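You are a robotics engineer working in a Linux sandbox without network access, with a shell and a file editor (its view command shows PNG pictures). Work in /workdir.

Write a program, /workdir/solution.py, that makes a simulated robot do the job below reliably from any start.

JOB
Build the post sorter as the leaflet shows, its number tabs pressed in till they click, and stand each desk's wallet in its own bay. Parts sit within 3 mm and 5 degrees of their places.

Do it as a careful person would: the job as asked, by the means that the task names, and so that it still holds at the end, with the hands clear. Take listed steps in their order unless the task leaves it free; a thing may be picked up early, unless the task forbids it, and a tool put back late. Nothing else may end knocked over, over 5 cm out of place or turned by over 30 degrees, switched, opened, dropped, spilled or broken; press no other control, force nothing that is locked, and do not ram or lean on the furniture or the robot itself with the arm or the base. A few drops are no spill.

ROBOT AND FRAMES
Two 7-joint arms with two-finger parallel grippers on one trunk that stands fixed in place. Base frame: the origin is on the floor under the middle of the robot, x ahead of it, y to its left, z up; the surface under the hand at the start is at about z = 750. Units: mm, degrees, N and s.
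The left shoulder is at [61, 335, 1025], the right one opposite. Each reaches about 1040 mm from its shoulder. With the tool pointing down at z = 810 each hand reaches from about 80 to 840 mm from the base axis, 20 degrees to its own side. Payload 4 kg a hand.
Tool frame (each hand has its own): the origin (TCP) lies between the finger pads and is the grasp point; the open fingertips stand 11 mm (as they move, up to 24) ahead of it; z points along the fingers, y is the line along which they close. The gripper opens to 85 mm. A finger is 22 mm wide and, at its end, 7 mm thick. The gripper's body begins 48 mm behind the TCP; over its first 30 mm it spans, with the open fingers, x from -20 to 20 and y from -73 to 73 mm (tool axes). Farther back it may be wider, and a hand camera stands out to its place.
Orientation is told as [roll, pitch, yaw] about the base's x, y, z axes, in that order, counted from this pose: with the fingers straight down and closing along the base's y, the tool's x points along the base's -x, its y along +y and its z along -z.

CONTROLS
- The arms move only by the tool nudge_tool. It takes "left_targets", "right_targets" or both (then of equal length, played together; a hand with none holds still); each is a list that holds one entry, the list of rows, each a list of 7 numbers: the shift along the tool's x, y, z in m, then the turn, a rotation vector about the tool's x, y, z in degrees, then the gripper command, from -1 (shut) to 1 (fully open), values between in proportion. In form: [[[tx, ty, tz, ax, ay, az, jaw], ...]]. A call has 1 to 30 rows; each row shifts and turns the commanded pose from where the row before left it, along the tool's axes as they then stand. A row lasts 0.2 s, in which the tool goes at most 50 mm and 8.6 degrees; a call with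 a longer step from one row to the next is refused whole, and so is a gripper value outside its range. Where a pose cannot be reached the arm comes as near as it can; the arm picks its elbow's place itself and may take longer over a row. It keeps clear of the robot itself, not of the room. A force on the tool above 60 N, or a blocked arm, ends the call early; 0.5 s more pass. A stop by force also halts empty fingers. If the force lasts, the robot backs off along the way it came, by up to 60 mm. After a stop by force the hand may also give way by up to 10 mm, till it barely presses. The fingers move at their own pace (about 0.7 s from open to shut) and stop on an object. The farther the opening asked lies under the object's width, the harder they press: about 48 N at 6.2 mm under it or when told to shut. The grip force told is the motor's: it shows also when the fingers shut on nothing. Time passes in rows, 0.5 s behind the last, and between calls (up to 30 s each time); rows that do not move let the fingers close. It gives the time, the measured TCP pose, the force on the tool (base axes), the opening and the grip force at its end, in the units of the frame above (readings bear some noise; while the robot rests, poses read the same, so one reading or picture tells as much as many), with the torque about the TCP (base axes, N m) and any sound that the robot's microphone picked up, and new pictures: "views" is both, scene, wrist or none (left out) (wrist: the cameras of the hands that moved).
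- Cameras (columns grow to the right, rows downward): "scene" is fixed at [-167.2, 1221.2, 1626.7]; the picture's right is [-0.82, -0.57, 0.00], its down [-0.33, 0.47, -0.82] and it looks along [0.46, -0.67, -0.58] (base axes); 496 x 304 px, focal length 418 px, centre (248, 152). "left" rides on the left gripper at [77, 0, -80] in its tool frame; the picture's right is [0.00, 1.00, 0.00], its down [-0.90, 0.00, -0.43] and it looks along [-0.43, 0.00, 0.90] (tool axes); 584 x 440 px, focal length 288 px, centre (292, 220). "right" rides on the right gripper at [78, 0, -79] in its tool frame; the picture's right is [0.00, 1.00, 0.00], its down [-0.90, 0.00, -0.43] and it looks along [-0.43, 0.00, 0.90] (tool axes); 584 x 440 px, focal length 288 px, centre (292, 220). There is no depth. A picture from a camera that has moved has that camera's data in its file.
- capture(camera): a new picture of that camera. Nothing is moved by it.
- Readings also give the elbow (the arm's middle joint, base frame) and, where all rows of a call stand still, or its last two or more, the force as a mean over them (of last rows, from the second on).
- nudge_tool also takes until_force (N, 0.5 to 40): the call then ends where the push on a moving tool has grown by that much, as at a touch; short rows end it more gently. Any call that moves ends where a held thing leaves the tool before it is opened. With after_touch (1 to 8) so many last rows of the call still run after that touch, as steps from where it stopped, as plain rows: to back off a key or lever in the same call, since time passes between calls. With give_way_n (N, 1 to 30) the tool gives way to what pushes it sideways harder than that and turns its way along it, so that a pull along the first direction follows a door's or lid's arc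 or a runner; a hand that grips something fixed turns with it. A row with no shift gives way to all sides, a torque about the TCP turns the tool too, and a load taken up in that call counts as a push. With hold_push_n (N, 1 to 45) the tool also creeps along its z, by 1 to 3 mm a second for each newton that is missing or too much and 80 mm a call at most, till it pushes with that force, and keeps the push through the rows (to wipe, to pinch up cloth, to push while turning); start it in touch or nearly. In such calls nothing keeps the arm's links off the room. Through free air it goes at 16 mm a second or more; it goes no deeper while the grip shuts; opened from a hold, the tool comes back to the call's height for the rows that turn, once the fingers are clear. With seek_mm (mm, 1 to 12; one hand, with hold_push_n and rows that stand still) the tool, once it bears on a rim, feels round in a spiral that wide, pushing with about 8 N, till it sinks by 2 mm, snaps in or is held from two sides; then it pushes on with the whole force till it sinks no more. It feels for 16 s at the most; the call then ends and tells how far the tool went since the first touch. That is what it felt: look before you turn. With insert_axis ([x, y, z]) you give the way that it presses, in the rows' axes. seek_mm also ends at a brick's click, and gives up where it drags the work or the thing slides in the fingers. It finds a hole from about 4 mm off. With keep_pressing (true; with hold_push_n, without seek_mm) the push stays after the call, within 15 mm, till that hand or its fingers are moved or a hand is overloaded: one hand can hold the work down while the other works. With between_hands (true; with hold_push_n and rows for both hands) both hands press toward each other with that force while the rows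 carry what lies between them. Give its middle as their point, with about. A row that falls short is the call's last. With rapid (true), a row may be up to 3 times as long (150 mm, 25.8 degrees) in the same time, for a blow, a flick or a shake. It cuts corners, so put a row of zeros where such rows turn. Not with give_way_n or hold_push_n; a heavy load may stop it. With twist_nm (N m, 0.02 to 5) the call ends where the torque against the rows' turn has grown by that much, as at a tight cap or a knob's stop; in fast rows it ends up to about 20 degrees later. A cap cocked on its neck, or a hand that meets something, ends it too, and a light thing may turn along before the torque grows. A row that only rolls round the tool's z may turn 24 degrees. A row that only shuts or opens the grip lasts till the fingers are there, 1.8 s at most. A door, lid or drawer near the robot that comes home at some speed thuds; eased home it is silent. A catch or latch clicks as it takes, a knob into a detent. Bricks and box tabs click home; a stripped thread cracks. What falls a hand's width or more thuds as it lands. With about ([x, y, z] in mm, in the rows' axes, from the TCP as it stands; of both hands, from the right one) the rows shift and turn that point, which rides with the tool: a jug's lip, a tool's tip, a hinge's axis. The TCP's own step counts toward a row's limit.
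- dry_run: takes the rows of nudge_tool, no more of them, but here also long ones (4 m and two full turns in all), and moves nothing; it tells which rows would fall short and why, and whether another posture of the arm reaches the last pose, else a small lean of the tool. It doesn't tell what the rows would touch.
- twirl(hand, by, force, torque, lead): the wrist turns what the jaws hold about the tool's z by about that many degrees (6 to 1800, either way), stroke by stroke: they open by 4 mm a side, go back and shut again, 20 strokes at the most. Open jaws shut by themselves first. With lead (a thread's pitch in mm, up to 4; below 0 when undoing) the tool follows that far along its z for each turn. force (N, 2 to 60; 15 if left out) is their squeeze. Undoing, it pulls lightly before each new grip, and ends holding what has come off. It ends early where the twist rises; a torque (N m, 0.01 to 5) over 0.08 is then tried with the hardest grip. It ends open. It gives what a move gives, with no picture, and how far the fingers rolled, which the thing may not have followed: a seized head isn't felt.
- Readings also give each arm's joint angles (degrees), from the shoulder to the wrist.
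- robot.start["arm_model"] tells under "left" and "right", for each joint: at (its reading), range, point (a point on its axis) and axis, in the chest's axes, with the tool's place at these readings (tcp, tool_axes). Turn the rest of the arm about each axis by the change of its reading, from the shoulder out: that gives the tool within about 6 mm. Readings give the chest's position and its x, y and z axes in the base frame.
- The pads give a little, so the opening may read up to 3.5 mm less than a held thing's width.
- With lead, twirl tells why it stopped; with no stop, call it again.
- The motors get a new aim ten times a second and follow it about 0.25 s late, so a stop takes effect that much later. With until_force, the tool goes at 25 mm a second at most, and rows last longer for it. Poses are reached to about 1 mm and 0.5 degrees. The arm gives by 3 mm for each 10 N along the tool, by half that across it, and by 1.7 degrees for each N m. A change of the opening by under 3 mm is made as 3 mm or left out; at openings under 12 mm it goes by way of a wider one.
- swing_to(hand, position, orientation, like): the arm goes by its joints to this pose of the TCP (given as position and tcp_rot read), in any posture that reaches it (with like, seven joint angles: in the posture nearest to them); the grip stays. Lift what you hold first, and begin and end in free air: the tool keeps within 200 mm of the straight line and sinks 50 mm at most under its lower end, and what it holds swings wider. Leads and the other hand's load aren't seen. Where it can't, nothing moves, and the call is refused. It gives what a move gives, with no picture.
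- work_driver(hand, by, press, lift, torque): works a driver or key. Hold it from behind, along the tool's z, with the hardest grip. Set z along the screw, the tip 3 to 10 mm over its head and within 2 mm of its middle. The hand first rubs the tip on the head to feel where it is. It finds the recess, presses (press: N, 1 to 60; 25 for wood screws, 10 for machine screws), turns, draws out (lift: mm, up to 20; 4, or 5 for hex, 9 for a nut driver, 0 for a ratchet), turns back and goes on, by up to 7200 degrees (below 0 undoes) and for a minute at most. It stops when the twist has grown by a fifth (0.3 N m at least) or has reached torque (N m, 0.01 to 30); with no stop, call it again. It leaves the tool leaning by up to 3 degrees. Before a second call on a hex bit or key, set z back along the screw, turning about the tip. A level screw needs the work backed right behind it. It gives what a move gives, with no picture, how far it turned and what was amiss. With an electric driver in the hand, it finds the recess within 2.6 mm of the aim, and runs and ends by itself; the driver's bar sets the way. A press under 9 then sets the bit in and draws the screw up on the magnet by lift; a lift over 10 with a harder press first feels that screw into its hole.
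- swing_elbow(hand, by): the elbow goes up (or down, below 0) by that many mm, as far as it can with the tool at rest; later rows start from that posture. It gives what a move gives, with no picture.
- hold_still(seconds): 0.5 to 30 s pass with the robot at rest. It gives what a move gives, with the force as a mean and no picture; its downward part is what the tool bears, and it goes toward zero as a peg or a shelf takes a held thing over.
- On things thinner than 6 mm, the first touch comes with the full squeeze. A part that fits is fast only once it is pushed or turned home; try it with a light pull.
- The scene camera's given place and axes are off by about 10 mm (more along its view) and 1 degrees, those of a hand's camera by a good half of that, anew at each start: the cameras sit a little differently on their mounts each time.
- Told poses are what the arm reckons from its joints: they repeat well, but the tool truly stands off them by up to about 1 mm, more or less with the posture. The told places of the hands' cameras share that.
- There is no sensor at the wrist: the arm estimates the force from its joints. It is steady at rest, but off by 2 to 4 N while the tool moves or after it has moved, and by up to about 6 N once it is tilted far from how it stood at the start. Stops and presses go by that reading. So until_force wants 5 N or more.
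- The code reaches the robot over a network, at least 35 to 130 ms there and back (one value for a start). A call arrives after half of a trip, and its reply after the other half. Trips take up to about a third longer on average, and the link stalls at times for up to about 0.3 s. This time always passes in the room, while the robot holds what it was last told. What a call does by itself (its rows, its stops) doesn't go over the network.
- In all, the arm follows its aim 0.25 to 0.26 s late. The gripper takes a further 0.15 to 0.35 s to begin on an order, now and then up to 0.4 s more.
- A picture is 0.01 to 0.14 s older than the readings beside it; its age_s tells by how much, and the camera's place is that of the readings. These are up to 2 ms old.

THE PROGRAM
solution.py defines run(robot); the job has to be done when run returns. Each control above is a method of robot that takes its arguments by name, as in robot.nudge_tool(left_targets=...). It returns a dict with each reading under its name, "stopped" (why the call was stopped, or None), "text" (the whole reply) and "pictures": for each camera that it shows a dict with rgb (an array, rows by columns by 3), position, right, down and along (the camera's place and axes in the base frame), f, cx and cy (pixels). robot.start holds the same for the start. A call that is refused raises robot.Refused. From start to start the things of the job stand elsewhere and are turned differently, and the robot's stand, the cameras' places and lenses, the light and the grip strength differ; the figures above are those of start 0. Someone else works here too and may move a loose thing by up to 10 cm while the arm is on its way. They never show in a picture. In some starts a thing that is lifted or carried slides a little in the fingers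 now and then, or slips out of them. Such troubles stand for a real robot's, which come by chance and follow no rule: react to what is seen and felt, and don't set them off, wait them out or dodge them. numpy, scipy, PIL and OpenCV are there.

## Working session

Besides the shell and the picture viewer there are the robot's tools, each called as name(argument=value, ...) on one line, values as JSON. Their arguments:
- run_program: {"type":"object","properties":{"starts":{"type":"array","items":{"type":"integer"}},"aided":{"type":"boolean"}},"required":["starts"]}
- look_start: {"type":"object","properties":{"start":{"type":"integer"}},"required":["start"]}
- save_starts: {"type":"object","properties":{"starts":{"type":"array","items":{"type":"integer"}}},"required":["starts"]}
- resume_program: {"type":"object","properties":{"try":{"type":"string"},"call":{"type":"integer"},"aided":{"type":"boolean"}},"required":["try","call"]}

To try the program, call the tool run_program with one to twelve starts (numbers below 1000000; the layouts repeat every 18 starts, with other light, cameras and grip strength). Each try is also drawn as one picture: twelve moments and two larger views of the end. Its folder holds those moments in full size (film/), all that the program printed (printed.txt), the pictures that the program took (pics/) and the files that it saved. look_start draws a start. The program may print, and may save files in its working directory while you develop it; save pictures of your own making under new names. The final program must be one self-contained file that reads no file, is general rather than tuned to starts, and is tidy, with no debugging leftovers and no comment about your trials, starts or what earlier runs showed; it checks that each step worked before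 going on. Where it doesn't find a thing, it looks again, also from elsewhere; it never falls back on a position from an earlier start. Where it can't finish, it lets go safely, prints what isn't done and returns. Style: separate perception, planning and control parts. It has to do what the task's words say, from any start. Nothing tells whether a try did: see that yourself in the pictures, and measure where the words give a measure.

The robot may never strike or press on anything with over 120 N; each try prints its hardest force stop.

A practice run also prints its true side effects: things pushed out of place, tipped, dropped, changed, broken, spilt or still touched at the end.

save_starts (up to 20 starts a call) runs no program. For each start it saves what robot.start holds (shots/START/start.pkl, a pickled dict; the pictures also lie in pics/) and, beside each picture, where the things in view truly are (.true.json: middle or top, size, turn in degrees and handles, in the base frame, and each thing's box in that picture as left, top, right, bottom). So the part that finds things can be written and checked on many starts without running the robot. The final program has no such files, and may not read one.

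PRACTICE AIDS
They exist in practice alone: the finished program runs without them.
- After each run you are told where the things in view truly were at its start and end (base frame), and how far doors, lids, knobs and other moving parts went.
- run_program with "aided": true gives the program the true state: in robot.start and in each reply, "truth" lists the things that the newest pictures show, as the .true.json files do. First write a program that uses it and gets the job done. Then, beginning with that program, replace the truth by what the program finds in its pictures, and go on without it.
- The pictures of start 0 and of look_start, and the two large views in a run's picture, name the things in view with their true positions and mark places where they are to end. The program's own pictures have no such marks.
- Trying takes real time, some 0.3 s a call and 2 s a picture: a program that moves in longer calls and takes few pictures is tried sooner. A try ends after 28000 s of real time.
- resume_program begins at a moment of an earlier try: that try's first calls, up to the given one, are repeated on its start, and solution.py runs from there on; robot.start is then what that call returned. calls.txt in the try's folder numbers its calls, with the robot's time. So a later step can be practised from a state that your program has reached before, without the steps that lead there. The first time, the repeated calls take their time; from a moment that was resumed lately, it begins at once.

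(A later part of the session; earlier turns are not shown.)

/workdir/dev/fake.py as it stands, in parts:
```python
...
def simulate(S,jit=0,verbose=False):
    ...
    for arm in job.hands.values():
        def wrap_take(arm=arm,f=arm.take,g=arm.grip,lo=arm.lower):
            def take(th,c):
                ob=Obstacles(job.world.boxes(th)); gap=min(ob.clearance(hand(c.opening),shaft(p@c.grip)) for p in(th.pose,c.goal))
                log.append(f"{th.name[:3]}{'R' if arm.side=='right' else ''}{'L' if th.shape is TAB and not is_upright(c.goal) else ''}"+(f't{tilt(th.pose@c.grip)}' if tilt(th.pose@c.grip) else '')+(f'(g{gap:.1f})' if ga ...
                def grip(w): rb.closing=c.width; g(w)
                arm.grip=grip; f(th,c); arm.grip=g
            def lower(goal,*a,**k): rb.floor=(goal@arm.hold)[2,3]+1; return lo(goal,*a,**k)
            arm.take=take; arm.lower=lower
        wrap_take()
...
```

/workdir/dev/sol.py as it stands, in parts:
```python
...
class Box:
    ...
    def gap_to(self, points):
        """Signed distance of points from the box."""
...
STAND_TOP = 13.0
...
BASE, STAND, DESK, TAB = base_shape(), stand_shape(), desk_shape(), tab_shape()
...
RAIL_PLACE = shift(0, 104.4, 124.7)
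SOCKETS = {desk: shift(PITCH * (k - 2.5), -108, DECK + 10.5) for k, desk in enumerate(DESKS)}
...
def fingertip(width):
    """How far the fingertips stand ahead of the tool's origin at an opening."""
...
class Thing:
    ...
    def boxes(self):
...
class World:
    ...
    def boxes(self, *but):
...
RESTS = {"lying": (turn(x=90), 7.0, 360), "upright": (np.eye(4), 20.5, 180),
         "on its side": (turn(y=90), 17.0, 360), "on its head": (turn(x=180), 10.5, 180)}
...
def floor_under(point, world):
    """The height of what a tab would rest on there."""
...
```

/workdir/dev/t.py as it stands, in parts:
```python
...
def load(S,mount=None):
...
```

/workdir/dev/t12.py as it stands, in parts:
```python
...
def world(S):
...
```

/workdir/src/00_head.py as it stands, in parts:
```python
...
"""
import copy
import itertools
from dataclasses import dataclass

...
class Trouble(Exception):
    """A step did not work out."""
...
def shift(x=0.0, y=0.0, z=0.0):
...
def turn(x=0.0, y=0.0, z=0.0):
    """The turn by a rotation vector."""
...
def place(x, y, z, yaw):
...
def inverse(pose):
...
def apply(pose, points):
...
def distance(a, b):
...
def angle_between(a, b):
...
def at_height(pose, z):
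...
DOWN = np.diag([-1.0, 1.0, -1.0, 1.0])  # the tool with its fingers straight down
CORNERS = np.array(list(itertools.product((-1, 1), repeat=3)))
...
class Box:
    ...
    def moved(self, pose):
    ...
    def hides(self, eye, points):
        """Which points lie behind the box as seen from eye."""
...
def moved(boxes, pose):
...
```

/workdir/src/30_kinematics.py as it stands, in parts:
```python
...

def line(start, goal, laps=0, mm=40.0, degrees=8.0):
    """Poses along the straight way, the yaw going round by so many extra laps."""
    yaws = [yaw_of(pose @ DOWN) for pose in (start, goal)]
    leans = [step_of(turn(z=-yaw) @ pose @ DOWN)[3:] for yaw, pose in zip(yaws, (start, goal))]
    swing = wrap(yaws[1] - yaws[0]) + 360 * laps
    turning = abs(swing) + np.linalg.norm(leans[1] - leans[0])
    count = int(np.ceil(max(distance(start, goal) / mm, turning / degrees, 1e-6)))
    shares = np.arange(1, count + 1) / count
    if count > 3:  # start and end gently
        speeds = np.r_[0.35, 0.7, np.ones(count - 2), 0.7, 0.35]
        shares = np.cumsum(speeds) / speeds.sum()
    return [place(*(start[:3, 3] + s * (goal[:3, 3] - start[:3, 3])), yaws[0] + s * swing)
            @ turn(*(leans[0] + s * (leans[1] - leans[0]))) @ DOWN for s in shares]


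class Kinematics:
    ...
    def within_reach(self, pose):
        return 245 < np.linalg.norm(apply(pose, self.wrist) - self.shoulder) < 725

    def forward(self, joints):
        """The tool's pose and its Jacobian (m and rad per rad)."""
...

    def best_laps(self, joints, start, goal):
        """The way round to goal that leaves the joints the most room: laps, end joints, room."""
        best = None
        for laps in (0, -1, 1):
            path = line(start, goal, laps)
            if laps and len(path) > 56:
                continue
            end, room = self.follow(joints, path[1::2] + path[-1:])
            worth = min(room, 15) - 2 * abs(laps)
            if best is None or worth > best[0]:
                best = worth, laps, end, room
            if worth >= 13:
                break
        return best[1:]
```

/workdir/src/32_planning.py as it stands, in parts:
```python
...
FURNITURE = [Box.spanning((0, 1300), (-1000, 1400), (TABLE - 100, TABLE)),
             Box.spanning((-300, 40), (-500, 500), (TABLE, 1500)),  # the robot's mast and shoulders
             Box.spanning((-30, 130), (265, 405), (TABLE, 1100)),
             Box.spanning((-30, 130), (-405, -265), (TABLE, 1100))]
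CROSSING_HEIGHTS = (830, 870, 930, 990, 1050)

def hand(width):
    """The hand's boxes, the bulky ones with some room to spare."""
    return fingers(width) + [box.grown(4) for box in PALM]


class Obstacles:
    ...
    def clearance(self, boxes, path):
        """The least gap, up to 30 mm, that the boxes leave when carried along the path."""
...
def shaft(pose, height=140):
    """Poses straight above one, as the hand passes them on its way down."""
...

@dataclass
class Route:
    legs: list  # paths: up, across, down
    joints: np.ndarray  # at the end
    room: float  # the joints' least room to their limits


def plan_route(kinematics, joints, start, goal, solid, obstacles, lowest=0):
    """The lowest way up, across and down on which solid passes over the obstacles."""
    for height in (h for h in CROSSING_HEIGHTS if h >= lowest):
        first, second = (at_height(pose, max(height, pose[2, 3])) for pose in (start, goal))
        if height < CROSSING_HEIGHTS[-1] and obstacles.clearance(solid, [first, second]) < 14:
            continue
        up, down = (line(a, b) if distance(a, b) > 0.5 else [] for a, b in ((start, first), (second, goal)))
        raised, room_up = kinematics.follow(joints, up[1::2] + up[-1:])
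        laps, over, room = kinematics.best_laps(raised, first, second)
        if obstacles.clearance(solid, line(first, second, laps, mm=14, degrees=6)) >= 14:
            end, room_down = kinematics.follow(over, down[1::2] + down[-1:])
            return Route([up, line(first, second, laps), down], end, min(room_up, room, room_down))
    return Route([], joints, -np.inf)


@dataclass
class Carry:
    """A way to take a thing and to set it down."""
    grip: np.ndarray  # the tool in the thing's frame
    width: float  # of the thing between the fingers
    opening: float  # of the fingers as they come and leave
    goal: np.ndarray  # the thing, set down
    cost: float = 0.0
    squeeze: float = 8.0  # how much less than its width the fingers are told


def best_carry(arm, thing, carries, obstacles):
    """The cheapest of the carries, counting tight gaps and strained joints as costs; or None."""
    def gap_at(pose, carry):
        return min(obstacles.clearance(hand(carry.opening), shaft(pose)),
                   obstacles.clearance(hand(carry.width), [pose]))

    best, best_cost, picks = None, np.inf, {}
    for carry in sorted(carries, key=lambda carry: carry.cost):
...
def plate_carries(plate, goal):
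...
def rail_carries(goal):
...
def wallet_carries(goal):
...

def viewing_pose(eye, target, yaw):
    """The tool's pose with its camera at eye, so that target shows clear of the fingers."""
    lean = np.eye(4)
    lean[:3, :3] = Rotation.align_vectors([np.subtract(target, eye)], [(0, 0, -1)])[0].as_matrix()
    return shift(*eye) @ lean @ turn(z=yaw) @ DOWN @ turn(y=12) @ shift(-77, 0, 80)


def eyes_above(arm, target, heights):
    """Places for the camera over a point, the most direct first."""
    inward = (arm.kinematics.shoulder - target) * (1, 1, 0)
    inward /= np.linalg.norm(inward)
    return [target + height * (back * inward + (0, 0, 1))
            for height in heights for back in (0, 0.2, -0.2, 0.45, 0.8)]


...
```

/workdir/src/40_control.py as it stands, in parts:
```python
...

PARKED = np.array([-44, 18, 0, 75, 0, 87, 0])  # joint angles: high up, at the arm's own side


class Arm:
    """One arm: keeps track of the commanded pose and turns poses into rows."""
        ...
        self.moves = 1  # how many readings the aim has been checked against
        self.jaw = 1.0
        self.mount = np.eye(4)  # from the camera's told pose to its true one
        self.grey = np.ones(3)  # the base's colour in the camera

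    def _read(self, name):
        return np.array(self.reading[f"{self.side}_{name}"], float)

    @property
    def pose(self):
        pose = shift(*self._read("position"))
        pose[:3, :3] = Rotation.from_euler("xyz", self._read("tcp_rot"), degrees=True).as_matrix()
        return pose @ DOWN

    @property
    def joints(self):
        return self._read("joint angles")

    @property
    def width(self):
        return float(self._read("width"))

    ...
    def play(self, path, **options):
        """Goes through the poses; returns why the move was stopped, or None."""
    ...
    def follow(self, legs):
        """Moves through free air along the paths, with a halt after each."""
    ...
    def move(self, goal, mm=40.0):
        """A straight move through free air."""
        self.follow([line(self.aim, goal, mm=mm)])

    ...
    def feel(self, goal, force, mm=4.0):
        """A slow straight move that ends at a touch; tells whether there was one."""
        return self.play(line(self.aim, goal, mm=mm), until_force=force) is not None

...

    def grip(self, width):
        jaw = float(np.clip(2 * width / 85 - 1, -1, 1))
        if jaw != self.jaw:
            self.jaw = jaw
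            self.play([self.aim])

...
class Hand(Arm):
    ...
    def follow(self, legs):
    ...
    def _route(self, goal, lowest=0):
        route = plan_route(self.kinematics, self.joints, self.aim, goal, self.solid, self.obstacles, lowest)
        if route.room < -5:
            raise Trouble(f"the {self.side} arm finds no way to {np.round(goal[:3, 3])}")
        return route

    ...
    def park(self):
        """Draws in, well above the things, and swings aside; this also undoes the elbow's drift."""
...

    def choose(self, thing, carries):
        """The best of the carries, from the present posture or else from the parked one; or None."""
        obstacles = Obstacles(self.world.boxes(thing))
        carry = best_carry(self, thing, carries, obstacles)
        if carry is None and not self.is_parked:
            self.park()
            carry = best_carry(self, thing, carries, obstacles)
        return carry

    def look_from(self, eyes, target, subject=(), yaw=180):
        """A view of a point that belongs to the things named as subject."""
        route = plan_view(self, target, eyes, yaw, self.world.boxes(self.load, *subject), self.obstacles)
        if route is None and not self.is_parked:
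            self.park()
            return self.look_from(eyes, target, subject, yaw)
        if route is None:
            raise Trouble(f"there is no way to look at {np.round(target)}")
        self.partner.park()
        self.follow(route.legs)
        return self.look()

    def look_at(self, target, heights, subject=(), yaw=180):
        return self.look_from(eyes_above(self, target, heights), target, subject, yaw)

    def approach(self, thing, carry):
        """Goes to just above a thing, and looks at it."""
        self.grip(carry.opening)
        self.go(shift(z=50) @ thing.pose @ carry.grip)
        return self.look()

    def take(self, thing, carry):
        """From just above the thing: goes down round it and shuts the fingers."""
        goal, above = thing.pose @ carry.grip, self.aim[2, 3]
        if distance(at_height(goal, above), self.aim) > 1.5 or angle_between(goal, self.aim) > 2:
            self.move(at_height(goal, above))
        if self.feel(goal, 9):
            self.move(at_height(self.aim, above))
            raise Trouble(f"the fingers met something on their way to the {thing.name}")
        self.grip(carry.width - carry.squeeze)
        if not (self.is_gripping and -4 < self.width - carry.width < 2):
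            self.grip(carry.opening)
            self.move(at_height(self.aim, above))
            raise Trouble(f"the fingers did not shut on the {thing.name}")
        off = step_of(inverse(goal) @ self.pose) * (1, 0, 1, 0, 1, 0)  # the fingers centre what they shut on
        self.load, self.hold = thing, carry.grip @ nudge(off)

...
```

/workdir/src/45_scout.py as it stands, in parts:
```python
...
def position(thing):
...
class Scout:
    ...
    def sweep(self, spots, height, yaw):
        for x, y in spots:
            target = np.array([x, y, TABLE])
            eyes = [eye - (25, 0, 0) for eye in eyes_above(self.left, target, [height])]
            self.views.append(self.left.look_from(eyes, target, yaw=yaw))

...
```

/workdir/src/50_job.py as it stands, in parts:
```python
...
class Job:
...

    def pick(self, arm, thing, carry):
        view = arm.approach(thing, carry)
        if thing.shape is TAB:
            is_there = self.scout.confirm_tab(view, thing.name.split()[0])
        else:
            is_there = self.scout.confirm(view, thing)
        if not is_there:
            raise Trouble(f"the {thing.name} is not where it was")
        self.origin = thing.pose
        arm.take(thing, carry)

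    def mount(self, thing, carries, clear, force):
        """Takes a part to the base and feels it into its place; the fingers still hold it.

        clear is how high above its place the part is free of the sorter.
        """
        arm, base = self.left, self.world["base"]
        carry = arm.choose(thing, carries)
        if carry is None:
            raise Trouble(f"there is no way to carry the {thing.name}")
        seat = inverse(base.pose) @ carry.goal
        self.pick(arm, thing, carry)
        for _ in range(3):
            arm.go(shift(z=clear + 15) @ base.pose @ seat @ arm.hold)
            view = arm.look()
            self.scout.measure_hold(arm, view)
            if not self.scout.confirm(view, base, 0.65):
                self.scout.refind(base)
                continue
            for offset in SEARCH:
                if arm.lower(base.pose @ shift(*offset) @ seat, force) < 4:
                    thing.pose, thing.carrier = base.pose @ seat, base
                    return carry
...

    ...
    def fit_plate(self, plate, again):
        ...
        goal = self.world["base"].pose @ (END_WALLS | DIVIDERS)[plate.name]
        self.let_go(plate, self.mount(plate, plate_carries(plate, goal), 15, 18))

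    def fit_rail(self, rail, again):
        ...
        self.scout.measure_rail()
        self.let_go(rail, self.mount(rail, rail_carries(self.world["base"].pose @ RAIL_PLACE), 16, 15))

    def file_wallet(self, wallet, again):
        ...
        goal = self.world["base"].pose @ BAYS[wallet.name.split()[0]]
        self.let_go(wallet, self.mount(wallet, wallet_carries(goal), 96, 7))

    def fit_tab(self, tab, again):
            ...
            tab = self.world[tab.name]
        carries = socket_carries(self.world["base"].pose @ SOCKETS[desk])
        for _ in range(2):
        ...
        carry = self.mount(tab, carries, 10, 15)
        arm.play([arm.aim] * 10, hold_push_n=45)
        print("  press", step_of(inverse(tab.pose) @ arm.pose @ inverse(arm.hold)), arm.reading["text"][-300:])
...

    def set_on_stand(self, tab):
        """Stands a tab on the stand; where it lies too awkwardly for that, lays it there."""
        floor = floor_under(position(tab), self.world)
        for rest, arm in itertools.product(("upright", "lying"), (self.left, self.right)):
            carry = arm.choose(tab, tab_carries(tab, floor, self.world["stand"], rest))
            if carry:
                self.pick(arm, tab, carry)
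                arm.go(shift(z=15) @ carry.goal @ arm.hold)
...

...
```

View /workdir/v/a.png

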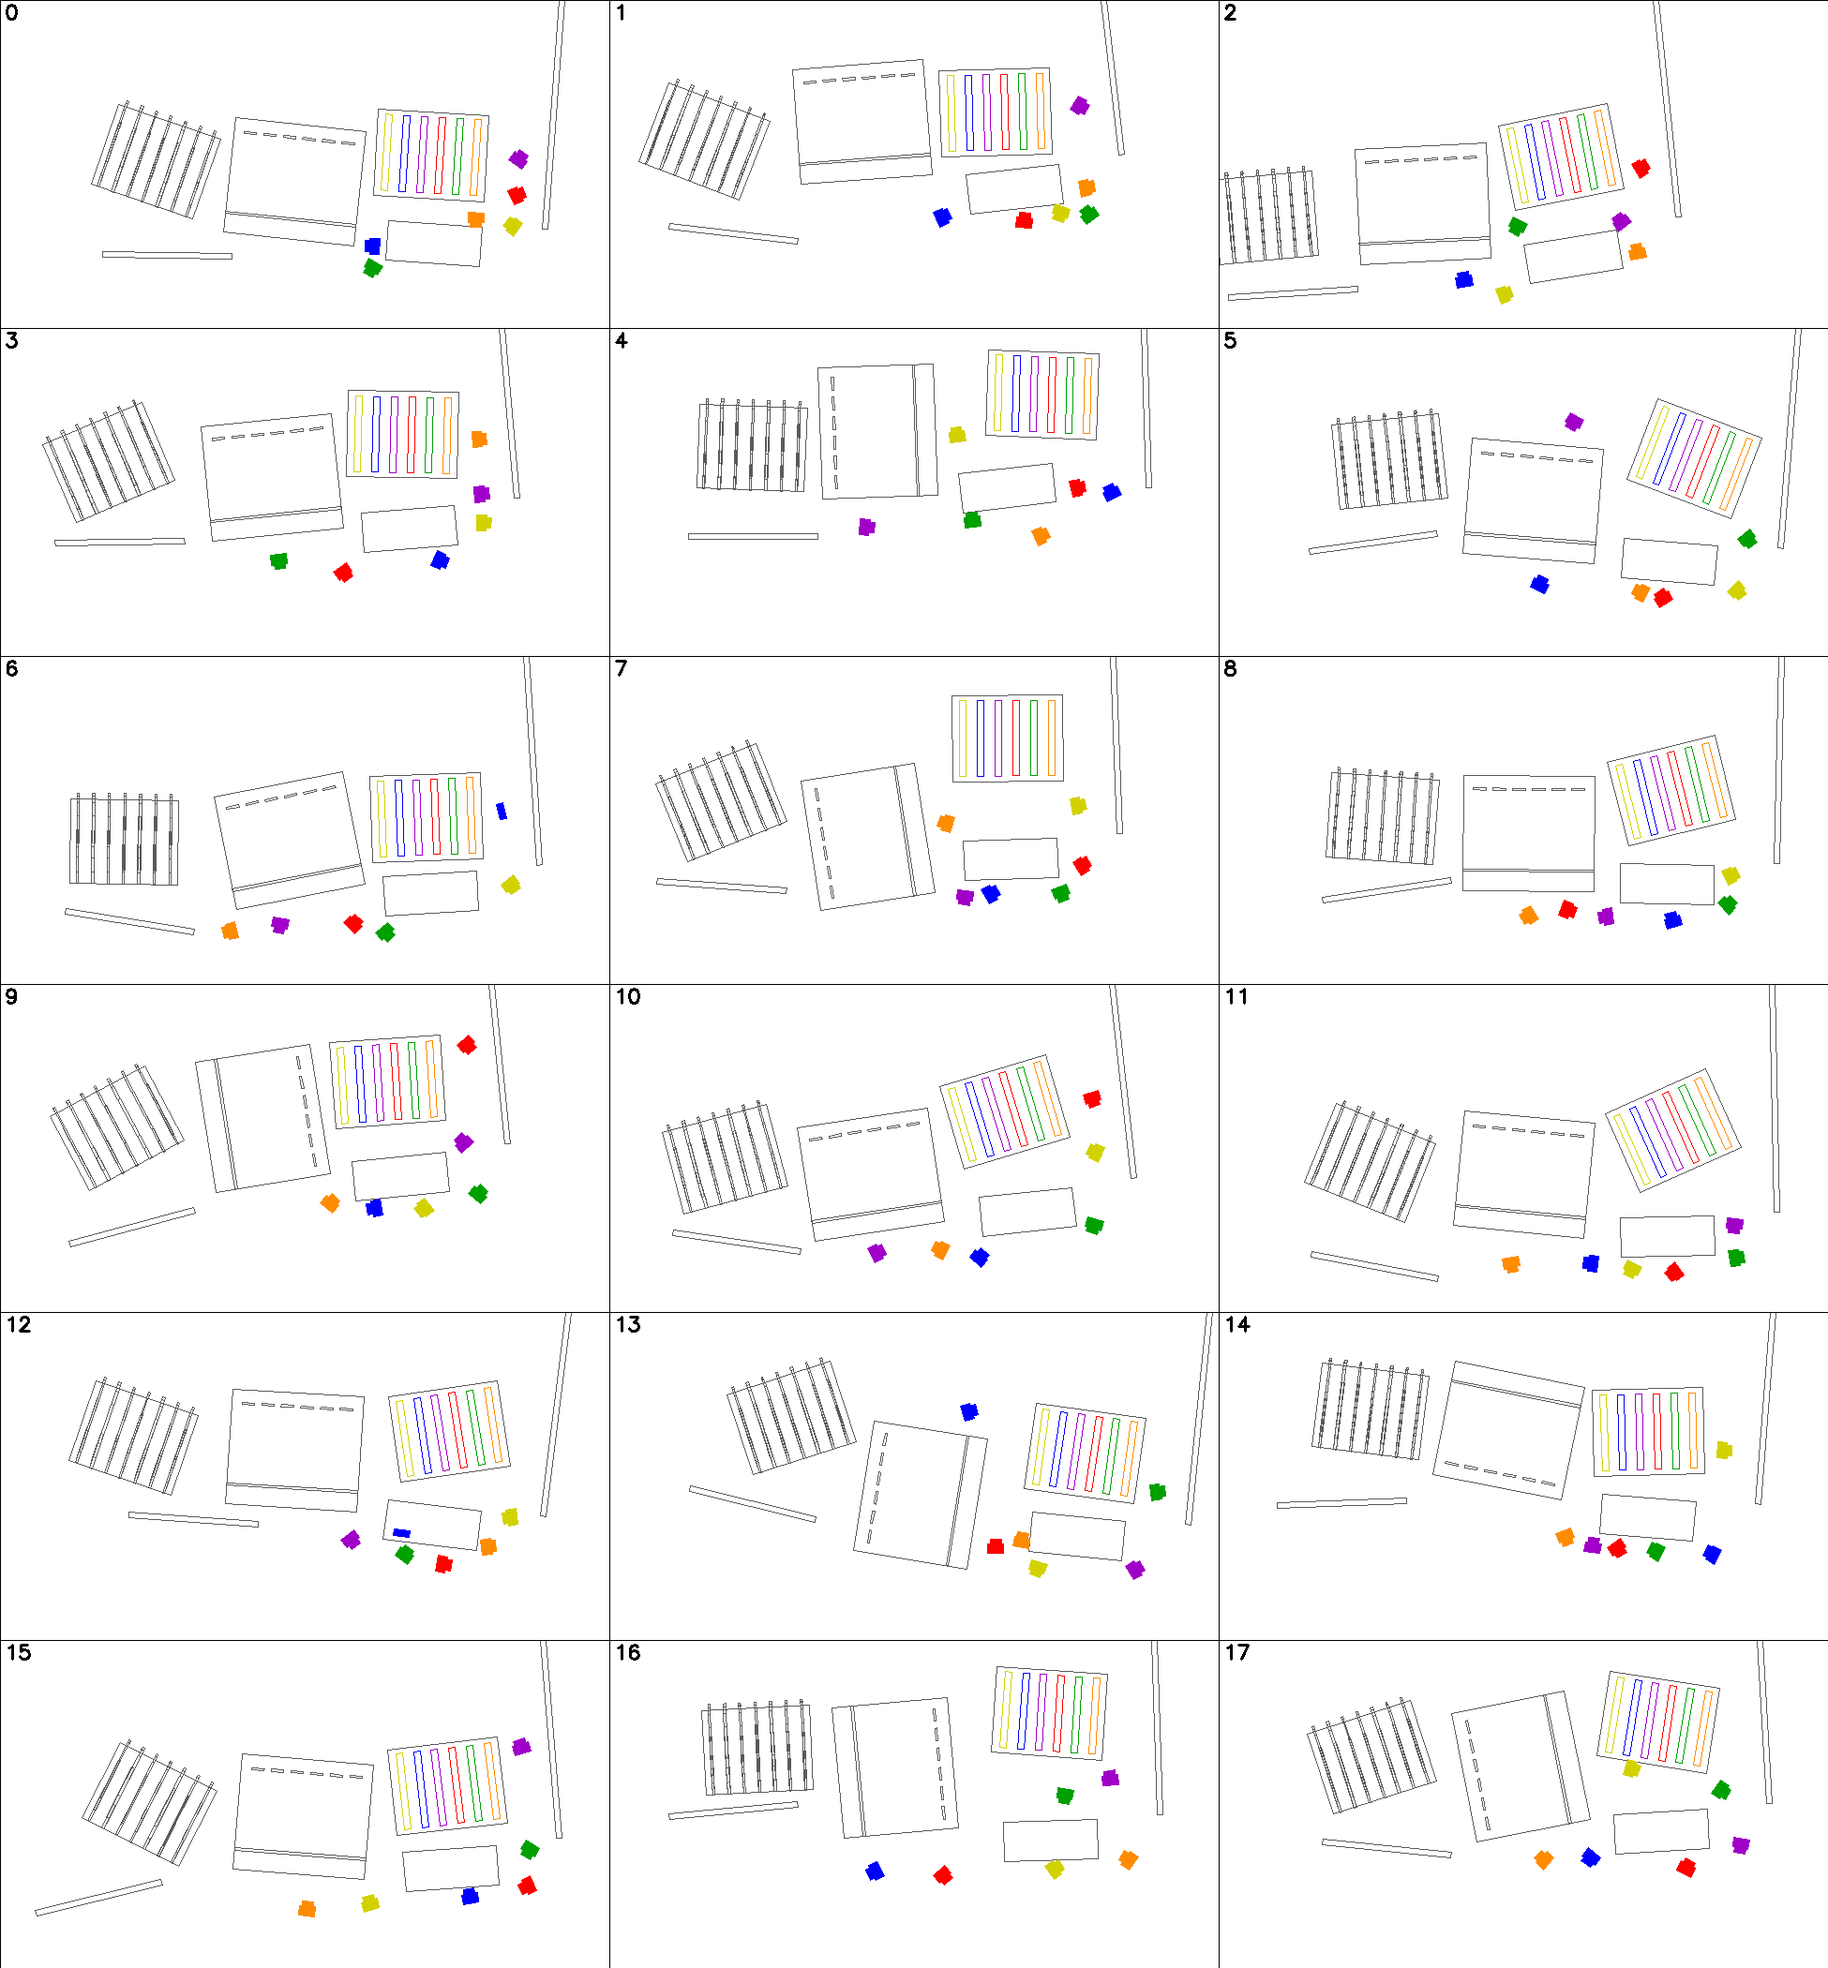

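```bash
cd /workdir && python3 - <<'P'
import re
p='src/30_kinematics.py'; s=open(p).read()
s=s.replace('''def line(start''','''REACH = 720.0  # from the shoulder to the wrist, with the elbow still a little bent
PARKED = np.array([-44, 18, 0, 75, 0, 87, 0])  # joint angles: high up, at the arm's own side


def line(start''',1)
s=s.replace('''        return 245 < np.linalg.norm(apply(pose, self.wrist) - self.shoulder) < 725
''','''        return 245 < np.linalg.norm(apply(pose, self.wrist) - self.shoulder) < REACH

    def leaned(self, pose):
        """The pose, leaned toward the shoulder as far as the arm's length asks."""
        for _ in range(4):
            tip, wrist = pose[:3, 3], apply(pose, self.wrist)
            span = np.linalg.norm(wrist - self.shoulder)
            if span < REACH + 0.1:
                break
            axis = np.cross(wrist - tip, self.shoulder - wrist) / span
            pose = shift(*tip) @ turn(*np.degrees((span - REACH) * axis / (axis @ axis))) @ shift(*-tip) @ pose
        return pose

    def path(self, start, goal, laps=0, mm=40.0, degrees=8.0):
        """The straight way to goal, on which the tool leans where it would be out of reach."""
        poses = [start]
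        for pose in map(self.leaned, line(start, goal, laps, mm, degrees)):
            is_steep = np.trace(poses[-1][:3, :3].T @ pose[:3, :3]) < 1 + 2 * np.cos(np.radians(8.4))
            poses += line(poses[-1], pose) if is_steep else [pose]
        return poses[1:]
''')
s=s.replace("            path = line(start, goal, laps)\n","            path = self.path(start, goal, laps)\n")
s=s.replace('''    def best_laps(''','''    def parked(self):
        return Posture(self, PARKED, self.forward(PARKED)[0])

    def best_laps(''')
s+='''

@dataclass
class Posture:
    kinematics: Kinematics
    joints: np.ndarray
    tool: np.ndarray
'''
open(p,'w').write(s)

p='src/32_planning.py'; s=open(p).read()
a=s.index('@dataclass\nclass Route'); b=s.index('def viewing_pose')
new='''@dataclass
class Route:
    legs: list  # paths: up, across, down
    end: Posture
    room: float  # the joints' least room to their limits


def plan_route(start, goal, solid, obstacles, lowest=0):
    """The lowest way up, across and down on which solid passes over the obstacles."""
    kinematics, tool = start.kinematics, start.tool
    for height in (h for h in CROSSING_HEIGHTS if h >= lowest):
        first, second = (kinematics.leaned(at_height(pose, max(height, pose[2, 3]))) for pose in (tool, goal))
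        if obstacles.clearance(solid, [first, second]) < 14:
            continue
        up, down = (kinematics.path(a, b) if distance(a, b) > 0.5 else []
                    for a, b in ((tool, first), (second, goal)))
        raised, room_up = kinematics.follow(start.joints, up[1::2] + up[-1:])
        laps, over, room = kinematics.best_laps(raised, first, second)
        if obstacles.clearance(solid, kinematics.path(first, second, laps, mm=14, degrees=6)) >= 14:
            end, room_down = kinematics.follow(over, down[1::2] + down[-1:])
            return Route([up, kinematics.path(first, second, laps), down], Posture(kinematics, end, goal),
                         min(room_up, room, room_down))
    return Route([], start, -np.inf)


@dataclass
class Grip:
    tool: np.ndarray  # in the thing's frame
    width: float  # of the thing between the fingers
    opening: float  # of the fingers as they come and leave
    cost: float = 0.0
    squeeze: float = 8.0  # how much less than its width the fingers are told


@dataclass
class Carry:
    """A way to take a thing and to set it down."""
    grip: Grip
    goal: np.ndarray  # the thing, set down
    cost: float


def strain(gap, room=np.inf):
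    """The cost of a tight gap and of joints near their limits."""
    return np.inf if gap <= 0 or room < 2 else 8 * max(2.5 - gap, 0) + max(14 - room, 0)


def best_carry(start, thing, grips, goals, obstacles, will_do=lambda goal: True):
    """The cheapest way to take a thing by one of the grips to one of the goals; or None."""
    def gap_at(pose, grip):
        if not start.kinematics.within_reach(pose):
            return 0
        gap = obstacles.clearance(hand(grip.opening), [pose])
        return gap if gap <= 0 else min(obstacles.clearance(hand(grip.opening), shaft(pose)),
                                        obstacles.clearance(hand(grip.width), [pose]))

    best = Carry(None, None, np.inf)
    goals = sorted(goals, key=lambda goal: angle_between(thing.pose, goal))
    for grip in sorted(grips, key=lambda grip: grip.cost):
        def is_better(gap, room=np.inf):
            return grip.cost + strain(gap, room) < best.cost - 1

        taking = thing.pose @ grip.tool
        ends = [goal for goal in goals if is_level_grip(goal @ grip.tool)]
        if not (ends and is_better(np.inf) and is_better(gap := gap_at(taking, grip))):
            continue
        there = plan_route(start, taking, hand(grip.opening), obstacles)
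        solid = hand(grip.width) + moved(thing.shape.boxes, inverse(grip.tool))
        for goal in ends:
            if is_better(gap, there.room) and is_better(gap_there := gap_at(goal @ grip.tool, grip)):
                room = min(there.room, plan_route(there.end, goal @ grip.tool, solid, obstacles).room)
                if is_better(min(gap, gap_there), room) and will_do(goal):
                    best = Carry(grip, goal, grip.cost + strain(min(gap, gap_there), room))
    return best if best.grip else None


def is_level_grip(tool):
    """Whether the fingers come from above and close along a level line."""
    return tool[2, 2] < -0.55 and abs(tool[2, 1]) < 0.1


def grip_pose(tip, closing, tilt, width):
    """The tool with its fingertips' middle at tip, closing along a level direction, tilted about it."""
    yaw = np.degrees(np.arctan2(closing[1], closing[0])) - 90
    return place(*tip, yaw) @ DOWN @ turn(y=tilt) @ shift(z=-fingertip(width))


def plate_grips(plate):
    width = 2 * plate.shape.boxes[0].half[0]
    return [Grip(grip_pose((0, y, -34 + abs(tilt) / 4), (way, 0), tilt, width), width, width + 16,
                 cost + abs(y) / 4 + abs(tilt) / 2)
            for way, cost in ((1, 0), (-1, 8))  # the camera sees more of the plate from over its high end
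            for y in (0, -25, 25) for tilt in (0, -12, 12, -24, 24)]


def rail_grips():
    return [Grip(grip_pose((x, 0, -18), (0, way), 0, 12), 12, 28, abs(x) / 10)
            for x in (-21, 21, -63, 63) for way in (-1, 1)]


def wallet_grips():
    return [Grip(grip_pose((0, y, -23 + 9 * abs(np.sin(np.radians(tilt)))), (way, 0), tilt, 14), 14, 26,
                 abs(tilt) / 4 + abs(y) / 6, squeeze=4)
            for way in (-1, 1) for tilt in (0, -15, 15, -28, 28, -40, 40) for y in (0, -35, 35)]


def face_grips():
    """Grips from straight above on an upright tab's faces, as the narrow gaps between the sockets ask."""
    return [Grip(grip_pose((0, 0, -depth), (0, way), 0, 14), 14, 14 + spare, (6 - depth) + (12 - spare))
            for way in (-1, 1) for depth in (6, 1, -3) for spare in (12, 8)]


def is_upright(tab_pose):
    return tab_pose[2, 2] > 0.95


def tab_grips(pose):
    """Grips on a resting tab from all round: on its sides, or at a cost on its corners."""
    corners = np.concatenate([apply(pose @ box.pose, box.half * CORNERS) for box in TAB.boxes])
    floor, top = corners[:, 2].min(), corners[:, 2].max()
    side = pose[:2, np.abs(pose[2, :2]).argmin()]
    grips = []
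    for skew in range(0, 360, 15):
        frame = turn(z=np.degrees(np.arctan2(side[1], side[0])) + skew)
        along, across = apply(inverse(frame), corners)[:, :2].T
        ends = along < along.min() + 0.5, along > along.max() - 0.5
        width, middles = np.ptp(along), [across[end].mean() for end in ends]
        if abs(middles[0] - middles[1]) > 14:
            continue
        middle = apply(frame, ((along.min() + along.max()) / 2, np.mean(middles), 0))[:2]
        for tilt, raised in itertools.product((0, -12, 12, -24, 24, -35, 35, -45, 45, -55, 55), (0, 4)):
            heading = grip_pose((0, 0, 0), frame[:2, 0], tilt, width)[:2, 2]
            z = max(floor + 3 + 11 * abs(np.sin(np.radians(tilt))), top - 16.5) + raised
            tool = inverse(pose) @ grip_pose((*(middle + 9 * heading), z), frame[:2, 0], tilt, width)
            cost = 2 * raised + (0 if skew % 180 == 0 else 4 if skew % 90 == 0 else 12)
            grips += [Grip(tool, width, width + spare, cost + 12 - spare) for spare in (12, 7)]
    return grips


def both_ways(goal):
    return [goal, goal @ turn(z=180)]


def places_on_stand(world, tab, rest):
    """Free places on the stand's top for a tab that rests as named."""
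    turned, height, _ = RESTS[rest]
    others = Obstacles(world.boxes(tab, world["stand"]))
    poses = [world["stand"].pose @ place(x, 0, STAND_TOP + height, yaw) @ turned
             for x in (-33, 33) for yaw in range(0, 360, 30)]
    return [pose for pose in poses if others.clearance(TAB.boxes, [pose]) > 5]


'''
s=s[:a]+new+s[b:]
a=s.index('def eyes_above')
s=s[:a]+'''def eyes_above(shoulder, target, heights):
    """Places for the camera over a point, the most direct first."""
    inward = (shoulder - target) * (1, 1, 0)
    inward /= np.linalg.norm(inward)
    return [target + height * (back * inward + (0, 0, 1))
            for height in heights for back in (0, 0.2, -0.2, 0.45, 0.8)]


def plan_view(start, solid, target, eyes, yaw, blockers, obstacles):
    """A route to a pose from which the camera sees target, from the first of the eyes that will do."""
    rim = target + 20 * CORNERS * (1, 1, 0)
    for hidden, eye in itertools.product((0, 0.6, 1), eyes):
        if np.any([box.hides(eye, rim) for box in blockers + FURNITURE], axis=0).mean() > hidden:
            continue
        for step in (0, 45, -45, 90, -90, 135, -135, 180):
            pose = viewing_pose(eye, target, yaw + step)
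            if start.kinematics.within_reach(pose) and obstacles.clearance(solid, shaft(pose)) > 12:
                route = plan_route(start, pose, solid, obstacles)
                if route.room > 8:
                    return route
    return None
'''
s=s.replace('''def hand(width):
''','''@functools.cache
def hand(width):
''')
open(p,'w').write(s)
p='src/00_head.py'; s=open(p).read(); s=s.replace("import copy\n","import copy\nimport functools\n"); open(p,'w').write(s)

p='src/40_control.py'; s=open(p).read()
s=s.replace('''PARKED = np.array([-44, 18, 0, 75, 0, 87, 0])  # joint angles: high up, at the arm's own side


''','')
s=s.replace('''    @property
    def width(self):''','''    @property
    def posture(self):
        return Posture(self.kinematics, self.joints, self.aim)

    @property
    def width(self):''')
s=s.replace("self.follow([line(self.aim, goal, mm=mm)])","self.follow([self.kinematics.path(self.aim, goal, mm=mm)])")
s=s.replace("self.play(line(self.aim, goal, mm=mm), until_force","self.play(self.kinematics.path(self.aim, goal, mm=mm), until_force")
s=s.replace("plan_route(self.kinematics, self.joints, self.aim, goal,","plan_route(self.posture, goal,")
a=s.index('    def choose(');b=s.index('    def look_from')
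s=s[:a]+'''    def choose(self, thing, grips, goals, will_do=lambda goal: True):
        """The best carry or None; the arm parks first where that makes it easier."""
        wish = thing, grips, goals, Obstacles(self.world.boxes(thing)), will_do
        carry = best_carry(self.posture, *wish)
        if not self.is_parked and (carry is None or carry.cost > carry.grip.cost + 5):
            other = best_carry(self.kinematics.parked(), *wish)
            if other and (carry is None or other.cost < carry.cost - 4):
                self.park()
                return other
        return carry

'''+s[b:]
s=s.replace("route = plan_view(self, target, eyes, yaw, self.world.boxes(self.load, *subject), self.obstacles)","blockers = self.world.boxes(self.load, *subject)\n        route = plan_view(self.posture, self.solid, target, eyes, yaw, blockers, self.obstacles)")
s=s.replace("eyes_above(self, target","eyes_above(self.kinematics.shoulder, target")
s=s.replace("thing, carry):","thing, grip):").replace("carry.opening","grip.opening").replace("@ carry.grip","@ grip.tool").replace("carry.width","grip.width").replace("carry.squeeze","grip.squeeze").replace("thing, carry.grip @","thing, grip.tool @")
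s=s.replace("self.grip(","self.set_fingers(").replace("def grip(self, width)","def set_fingers(self, width)")
open(p,'w').write(s)
p='src/45_scout.py'; s=open(p).read(); s=s.replace("eyes_above(self.left, target","eyes_above(self.left.kinematics.shoulder, target"); open(p,'w').write(s)

p='src/50_job.py'; s=open(p).read()
s=s.replace("def pick(self, arm, thing, carry):","def pick(self, arm, thing, grip):").replace("arm.approach(thing, carry)","arm.approach(thing, grip)").replace("arm.take(thing, carry)","arm.take(thing, grip)")
s=s.replace("def mount(self, thing, carries, clear, force)","def mount(self, thing, carry, clear, force)").replace("        carry = arm.choose(thing, carries)\n","")
s=s.replace("self.pick(arm, thing, carry)","self.pick(arm, thing, carry.grip)").replace("self.pick(arm, tab, carry)","self.pick(arm, tab, carry.grip)").replace("carry.opening","carry.grip.opening")
s=s.replace("self.mount(plate, plate_carries(plate, goal),","self.mount(plate, self.left.choose(plate, plate_grips(plate), [goal]),")
s=s.replace('self.mount(rail, rail_carries(self.world["base"].pose @ RAIL_PLACE),','self.mount(rail, self.left.choose(rail, rail_grips(), both_ways(self.world["base"].pose @ RAIL_PLACE)),')
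s=s.replace("self.mount(wallet, wallet_carries(goal),","self.mount(wallet, self.left.choose(wallet, wallet_grips(), both_ways(goal)),")
a=s.index('        carries = socket_carries'); b=s.index('        arm.play([arm.aim] * 10')
s=s[:a]+'''        goals = both_ways(self.world["base"].pose @ SOCKETS[desk])
        for _ in range(4):
            if carry := is_upright(tab.pose) and arm.choose(tab, face_grips(), goals):
                break
            self.set_on_stand(tab)
        else:
            raise Trouble(f"the {tab.name} cannot be stood up")
        self.mount(tab, carry, 10, 15)
'''+s[b:]
a=s.index('        floor = floor_under(position(tab), self.world)\n        for rest'); b=s.index('            if carry:\n                self.pick(arm, tab')
s=s[:a]+'''        upright, lying = (places_on_stand(self.world, tab, rest) for rest in ("upright", "lying"))
        obstacles, handy = Obstacles(self.world.boxes(tab)), {}

        def is_handy(pose):
            if id(pose) not in handy:
                laid, start = Thing(tab.name, TAB, pose), self.left.kinematics.parked()
                grips = [grip for grip in tab_grips(pose) if grip.cost == 0]
                carry = best_carry(start, laid, grips, upright, obstacles)
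                handy[id(pose)] = carry is not None and carry.cost < 4
            return handy[id(pose)]

        for wish, arm in itertools.product(([upright], [lying, is_handy]), (self.left, self.right)):
            carry = arm.choose(tab, tab_grips(tab.pose), *wish)
'''+s[b:]
open(p,'w').write(s)
p='dev/fake.py'; s=open(p).read()
s=s.replace("g=arm.grip,","g=arm.set_fingers,").replace("arm.grip=grip; f(th,c); arm.grip=g","arm.set_fingers=grip; f(th,c); arm.set_fingers=g")
s=s.replace("gap=min(ob.clearance(hand(c.opening),shaft(p@c.grip)) for p in(th.pose,c.goal))","gap=min(ob.clearance(hand(c.opening),shaft(p@c.tool)) for p in(th.pose,arm.last.goal))").replace("is_upright(c.goal)","is_upright(arm.last.goal)").replace("c.grip","c.tool")
s=s.replace("if gap<2.5 else ''))","if gap<2.5 else '')+(f'[c{c.cost:.0f}]' if c.cost>7.5 else ''))")
s=s.replace("            arm.take=take;","            def choose(*a,c=arm.choose): arm.last=c(*a); return arm.last\n            arm.choose=choose; arm.take=take;")
open(p,'w').write(s)
P
./build.sh && cd dev && time OMP_NUM_THREADS=1 python3 fake.py 0 | cut -c1-420
```

```text
 0/0 t=628 cpu=15 swings=6 worst=-99 rai | redLt12(g2.4) redt45 red oraLt12 orat45 ora yelLt12 yelt35 yel greRt35 gre blut45 blu !!purple tab: there is no way to take the purple tab !!purple tab: there is no way to take the purple tab !!purple tab: there is no way to take the purple tab !!purple tab: there is no way to take the purple tab STOP 4 tries did not do for: purple tab
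 1/0 t=832 cpu=18 swings=4 worst=3 rai | redt35 red orat35(g2.0) ora yelLt12[c12] yelt35 yel gret35 gre blut35 blu purLt35[c12] purt35 pur | redt28[c13] orat28[c13] yelt28[c13] gret28[c13] blut28[c13] purt28[c13] |
 2/0 t=673 cpu=27 swings=3 worst=4 rai | !!red tab: there is no way to take the red tab oraL orat45 ora yelLt35 yelt35 yel greLt35 gret35 gre bluLt24 blut35 blu purL purt35 pur !!red tab: there is no way to take the red tab !!red tab: there is no way to take the red tab !!red tab: there is no way to take the red tab STOP 4 tries did not do for: red tab
 3/0 t=627 cpu=11 swings=4 worst=10 rai | redt35 red !!orange tab: there is no way to take the orange tab yelt35 yel greLt12 gret35 gre bluL blut35 blu purL purt35 pur !!orange tab: there is no way to take the orange tab !!orange tab: there is no way to take the orange tab !!orange tab: there is no way to take the orange tab STOP 4 tries did not do for: orange tab
 4/0 t=799 cpu=12 swings=5 worst=8 rai | redt35 red orat35 ora yelt35(g0.5) yel gret35 gre blut55 blu purL purt35 pur | redt28[c13] orat28[c13] yelt28[c13] gret28[c13] blut28[c13] purt28[c13] |
 5/0 t=836 cpu=22 swings=5 worst=9 rai | redL redt35 red orat35(g0.6)[c8] ora yelt45 yel greLt24 gret45 gre bluLt12 blut35 blu purL purt35 pur | redt15(g0.8)[c10] orat15(g0.8)[c10] yelt15(g0.8)[c10] gret28[c13] blut28[c13] purt28[c13] |
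 6/0 t=69 cpu=1 swings=1 worst=21 STOP the left arm finds no way to [ 366.  649. 1100.]
 7/0 t=777 cpu=10 swings=6 worst=10 rai | redt35 red orat35 ora yelt55(g1.6) yel gret35 gre bluRt45(g2.4) blu purt35 pur | redt28[c13] orat28[c13] yelt28[c13] gret28[c13] blut28[c13] purt28[c13] |
 8/0 t=782 cpu=21 swings=5 worst=4 rai | redt35(g2.2) red orat45 ora yelt35 yel gret35(g0.6)[c8] gre bluL blut35 blu purt35 pur | redt15(g0.8)[c10] orat28[c13] yelt15(g0.8)[c10] gret28[c13] blut28[c13] purt28[c13] |
 9/0 t=668 cpu=12 swings=5 worst=3 rai | !!red tab: there is no way to take the red tab oraRt35 ora yelL yelt35 yel gret35 gre bluL blut35 blu purLt12 purt35 pur !!red tab: there is no way to take the red tab !!red tab: there is no way to take the red tab !!red tab: there is no way to take the red tab STOP 4 tries did not do for: red tab
10/0 t=892 cpu=41 swings=5 worst=5 rai | redLt12(g2.1)[c12] redt35(g2.4) red orat45 ora yelL yelt35 yel greLt12 gret35 gre bluLt12 blut35 blu purLt24 purt35 pur | redt15(g0.8)[c10] orat15(g0.8)[c10] yelt15(g0.8)[c10] gret15(g0.8)[c10] blut15(g0.8)[c10] purt28[c13] |
11/0 t=807 cpu=27 swings=4 worst=8 rai | redt35(g0.6)[c8] red orat35 ora yelt35(g0.6)[c8] yel gret35 gre blut35 blu purt35 pur | redt15(g0.8)[c10] orat15(g0.8)[c10] yelt15(g0.8)[c10] gret15(g0.8)[c10] blut15(g0.8)[c10] purt28[c13] |
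12/0 t=793 cpu=13 swings=7 worst=1 rai | redt35(g1.8) red orat35[c8] ora yelLt12 yelt35 yel greRt45 gre blu purt35 pur | redt28[c13] orat28[c13] yelt28[c13] gret28[c13] blut28[c13] purt28[c13] |
13/0 t=604 cpu=13 swings=4 worst=6 rai | redt35 red oraL orat35 ora yelt35 yel !!green tab: there is no way to take the green tab bluL blut35 blu purt35(g0.6)[c8] pur !!green tab: there is no way to take the green tab !!green tab: there is no way to take the green tab !!green tab: there is no way to take the green tab STOP 4 tries did not do for: green tab
14/0 t=650 cpu=13 swings=6 worst=9 rai | redt35(g0.6)[c8] red oraL orat35 ora !!yellow tab: there is no way to take the yellow tab gret35(g2.4)[c13] gre blut35 blu purRt35 pur !!yellow tab: there is no way to take the yellow tab !!yellow tab: there is no way to take the yellow tab !!yellow tab: there is no way to take the yellow tab STOP 4 tries did not do for: yellow tab
15/0 t=670 cpu=15 swings=7 worst=11 rai | redRt35 red oraLt12 orat35 ora yelL yelt35 yel greLt12 gret35 gre bluL blut35 blu !!purple tab: there is no way to take the purple tab !!purple tab: there is no way to take the purple tab !!purple tab: there is no way to take the purple tab !!purple tab: there is no way to take the purple tab STOP 4 tries did not do for: purple tab
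16/0 t=860 cpu=16 swings=4 worst=9 rai | redL redt35 red oraL orat35 ora yelL[c12] yelt35 yel greL gret35 gre bluLt12 blut35 blu purt35 pur | redt28[c13] orat28[c13] yelt28[c13] gret28[c13] blut28[c13] purt28[c13] |
17/0 t=617 cpu=11 swings=4 worst=12 rai | redt35 red orat35 ora !!yellow tab: there is no way to take the yellow tab greLt12 gret35 gre blut35 blu purL purt35 pur !!yellow tab: there is no way to take the yellow tab !!yellow tab: there is no way to take the yellow tab !!yellow tab: there is no way to take the yellow tab STOP 4 tries did not do for: yellow tab
real	2m35.125s
user	4m53.780s
sys	0m3.582s
```

```bash
cd /workdir/dev && cat > t21.py <<'P'
from t import *
WS=pickle.load(open('/workdir/data/worlds.pkl','rb'))
for S,d in((0,'purple'),(2,'red'),(3,'orange'),(9,'red'),(13,'green'),(14,'yellow'),(15,'purple'),(17,'yellow'),(6,'blue'),(10,'red'),(1,'purple')):
    w=WS[S]; tab=w[d+' tab']
    if S==6: tab.pose=place(*tab.pose[:2,3],757,20)@turn(x=90)
    ob=Obstacles(w.boxes(tab))
    r=sorted(((min(ob.clearance(hand(g.opening),[tab.pose@g.tool]),ob.clearance(hand(g.width),[tab.pose@g.tool])),i,g) for i,g in enumerate(tab_grips(tab.pose))),reverse=True)
    gap,_,g=r[0]; T=tab.pose@g.tool
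    per=[round(ob.clearance([b],[T])) for b in hand(g.opening)]
    best=[]
    for yaw in range(0,360,15):
        for lx,ly in itertools.product((-24,-12,0,12,24),repeat=2):
            Tt=place(*tab.pose[:2,3],764,yaw)@DOWN@turn(lx,ly)@shift(z=-24.3)
            best.append((round(ob.clearance(hand(0),[Tt]),1),yaw,lx,ly))
    wl=min(b.gap_to([*tab.pose[:2,3],800]) for k,t in w.things.items() if 'wallet' in k and 'rack' not in k for b in t.boxes)
    print(S,d,tab.pose[:2,3].round(),'wallet',round(wl),'part',round(w['desk'].boxes[0].gap_to(tab.pose[:3,3]+(0,0,5))),'grip gap %.1f tilt %.0f'%(gap,np.degrees(np.arccos(-T[2,2]))),per,'| drag',max(best),'vertical',max(b for b in best if b[2:]==(0,0)))
P
python3 t21.py
```

```text
0 purple [ 508. -206.] wallet 84 part 62 grip gap 0.2 tilt 12 [8, 14, 12, 3, 5, 19, 8, 14, 14, 13, 8, 24, 7, 0, 10, 14] | drag (6.5, 345, 12, 24) vertical (-0.8, 270, 0, 0)
2 red [490.   2.] wallet 57 part 66 grip gap -5.0 tilt 55 [8, 3, -3, -4, 7, -1, 8, 12, 6, -5, -4, 16, 17, 11, 17, 19] | drag (1.3, 285, 0, 0) vertical (1.3, 285, 0, 0)
3 orange [ 612. -118.] wallet 57 part 68 grip gap -4.4 tilt 55 [7, 11, -3, -3, -2, 7, 7, 11, 10, -4, -4, 21, 15, 12, 14, 15] | drag (1.3, 300, 0, 0) vertical (1.3, 300, 0, 0)
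9 red [723. -94.] wallet 71 part 63 grip gap -3.0 tilt 45 [8, 13, 3, 2, 12, 12, 8, 13, 7, -3, -2, 17, 19, 16, 22, 24] | drag (7.1, 255, 24, -24) vertical (0.2, 270, 0, 0)
13 green [ 465. -266.] wallet 59 part 70 grip gap -3.1 tilt 0 [8, 15, 18, 10, 10, 21, 8, 11, 11, 2, 2, 13, -3, 6, -3, -3] | drag (8.2, 195, -12, 24) vertical (1.3, 285, 0, 0)
14 yellow [ 555. -175.] wallet 54 part 80 grip gap -5.5 tilt 0 [8, 15, 17, 7, 7, 23, 8, 7, 4, -5, -5, 8, -5, 3, 7, 7] | drag (1.3, 315, 0, 0) vertical (1.3, 315, 0, 0)
15 purple [ 617. -213.] wallet 64 part 59 grip gap -3.3 tilt 55 [7, 11, 9, -1, 2, 20, 7, 10, -3, 0, 11, 4, 23, 26, 27, 30] | drag (5.9, 240, 24, -24) vertical (-3.9, 270, 0, 0)
17 yellow [576.  23.] wallet 27 part 287 grip gap -0.8 tilt 12 [-1, 0, 12, 15, 18, 10, 6, 7, 22, 27, 30, 18, 2, 2, 30, 30] | drag (4.8, 240, -24, 24) vertical (1.3, 345, 0, 0)
6 blue [ 519. -171.] wallet 59 part 67 grip gap -7.1 tilt 0 [8, 15, 30, 30, 30, 30, 8, 15, 16, 25, 25, 26, 4, -7, 5, 5] | drag (1.3, 285, 0, 0) vertical (1.3, 285, 0, 0)
10 red [ 608. -130.] wallet 85 part 65 grip gap 5.5 tilt 55 [7, 11, 15, 5, 8, 26, 7, 11, 13, 9, 12, 22, 16, 26, 30, 30] | drag (10.1, 345, 12, 12) vertical (1.3, 270, 0, 0)
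1 purple [ 626. -101.] wallet 75 part 73 grip gap 3.5 tilt 35 [8, 14, 13, 3, 4, 23, 8, 14, 7, 6, 5, 14, 24, 26, 23, 28] | drag (10.3, 180, 0, 12) vertical (8.6, 180, 0, 0)
```

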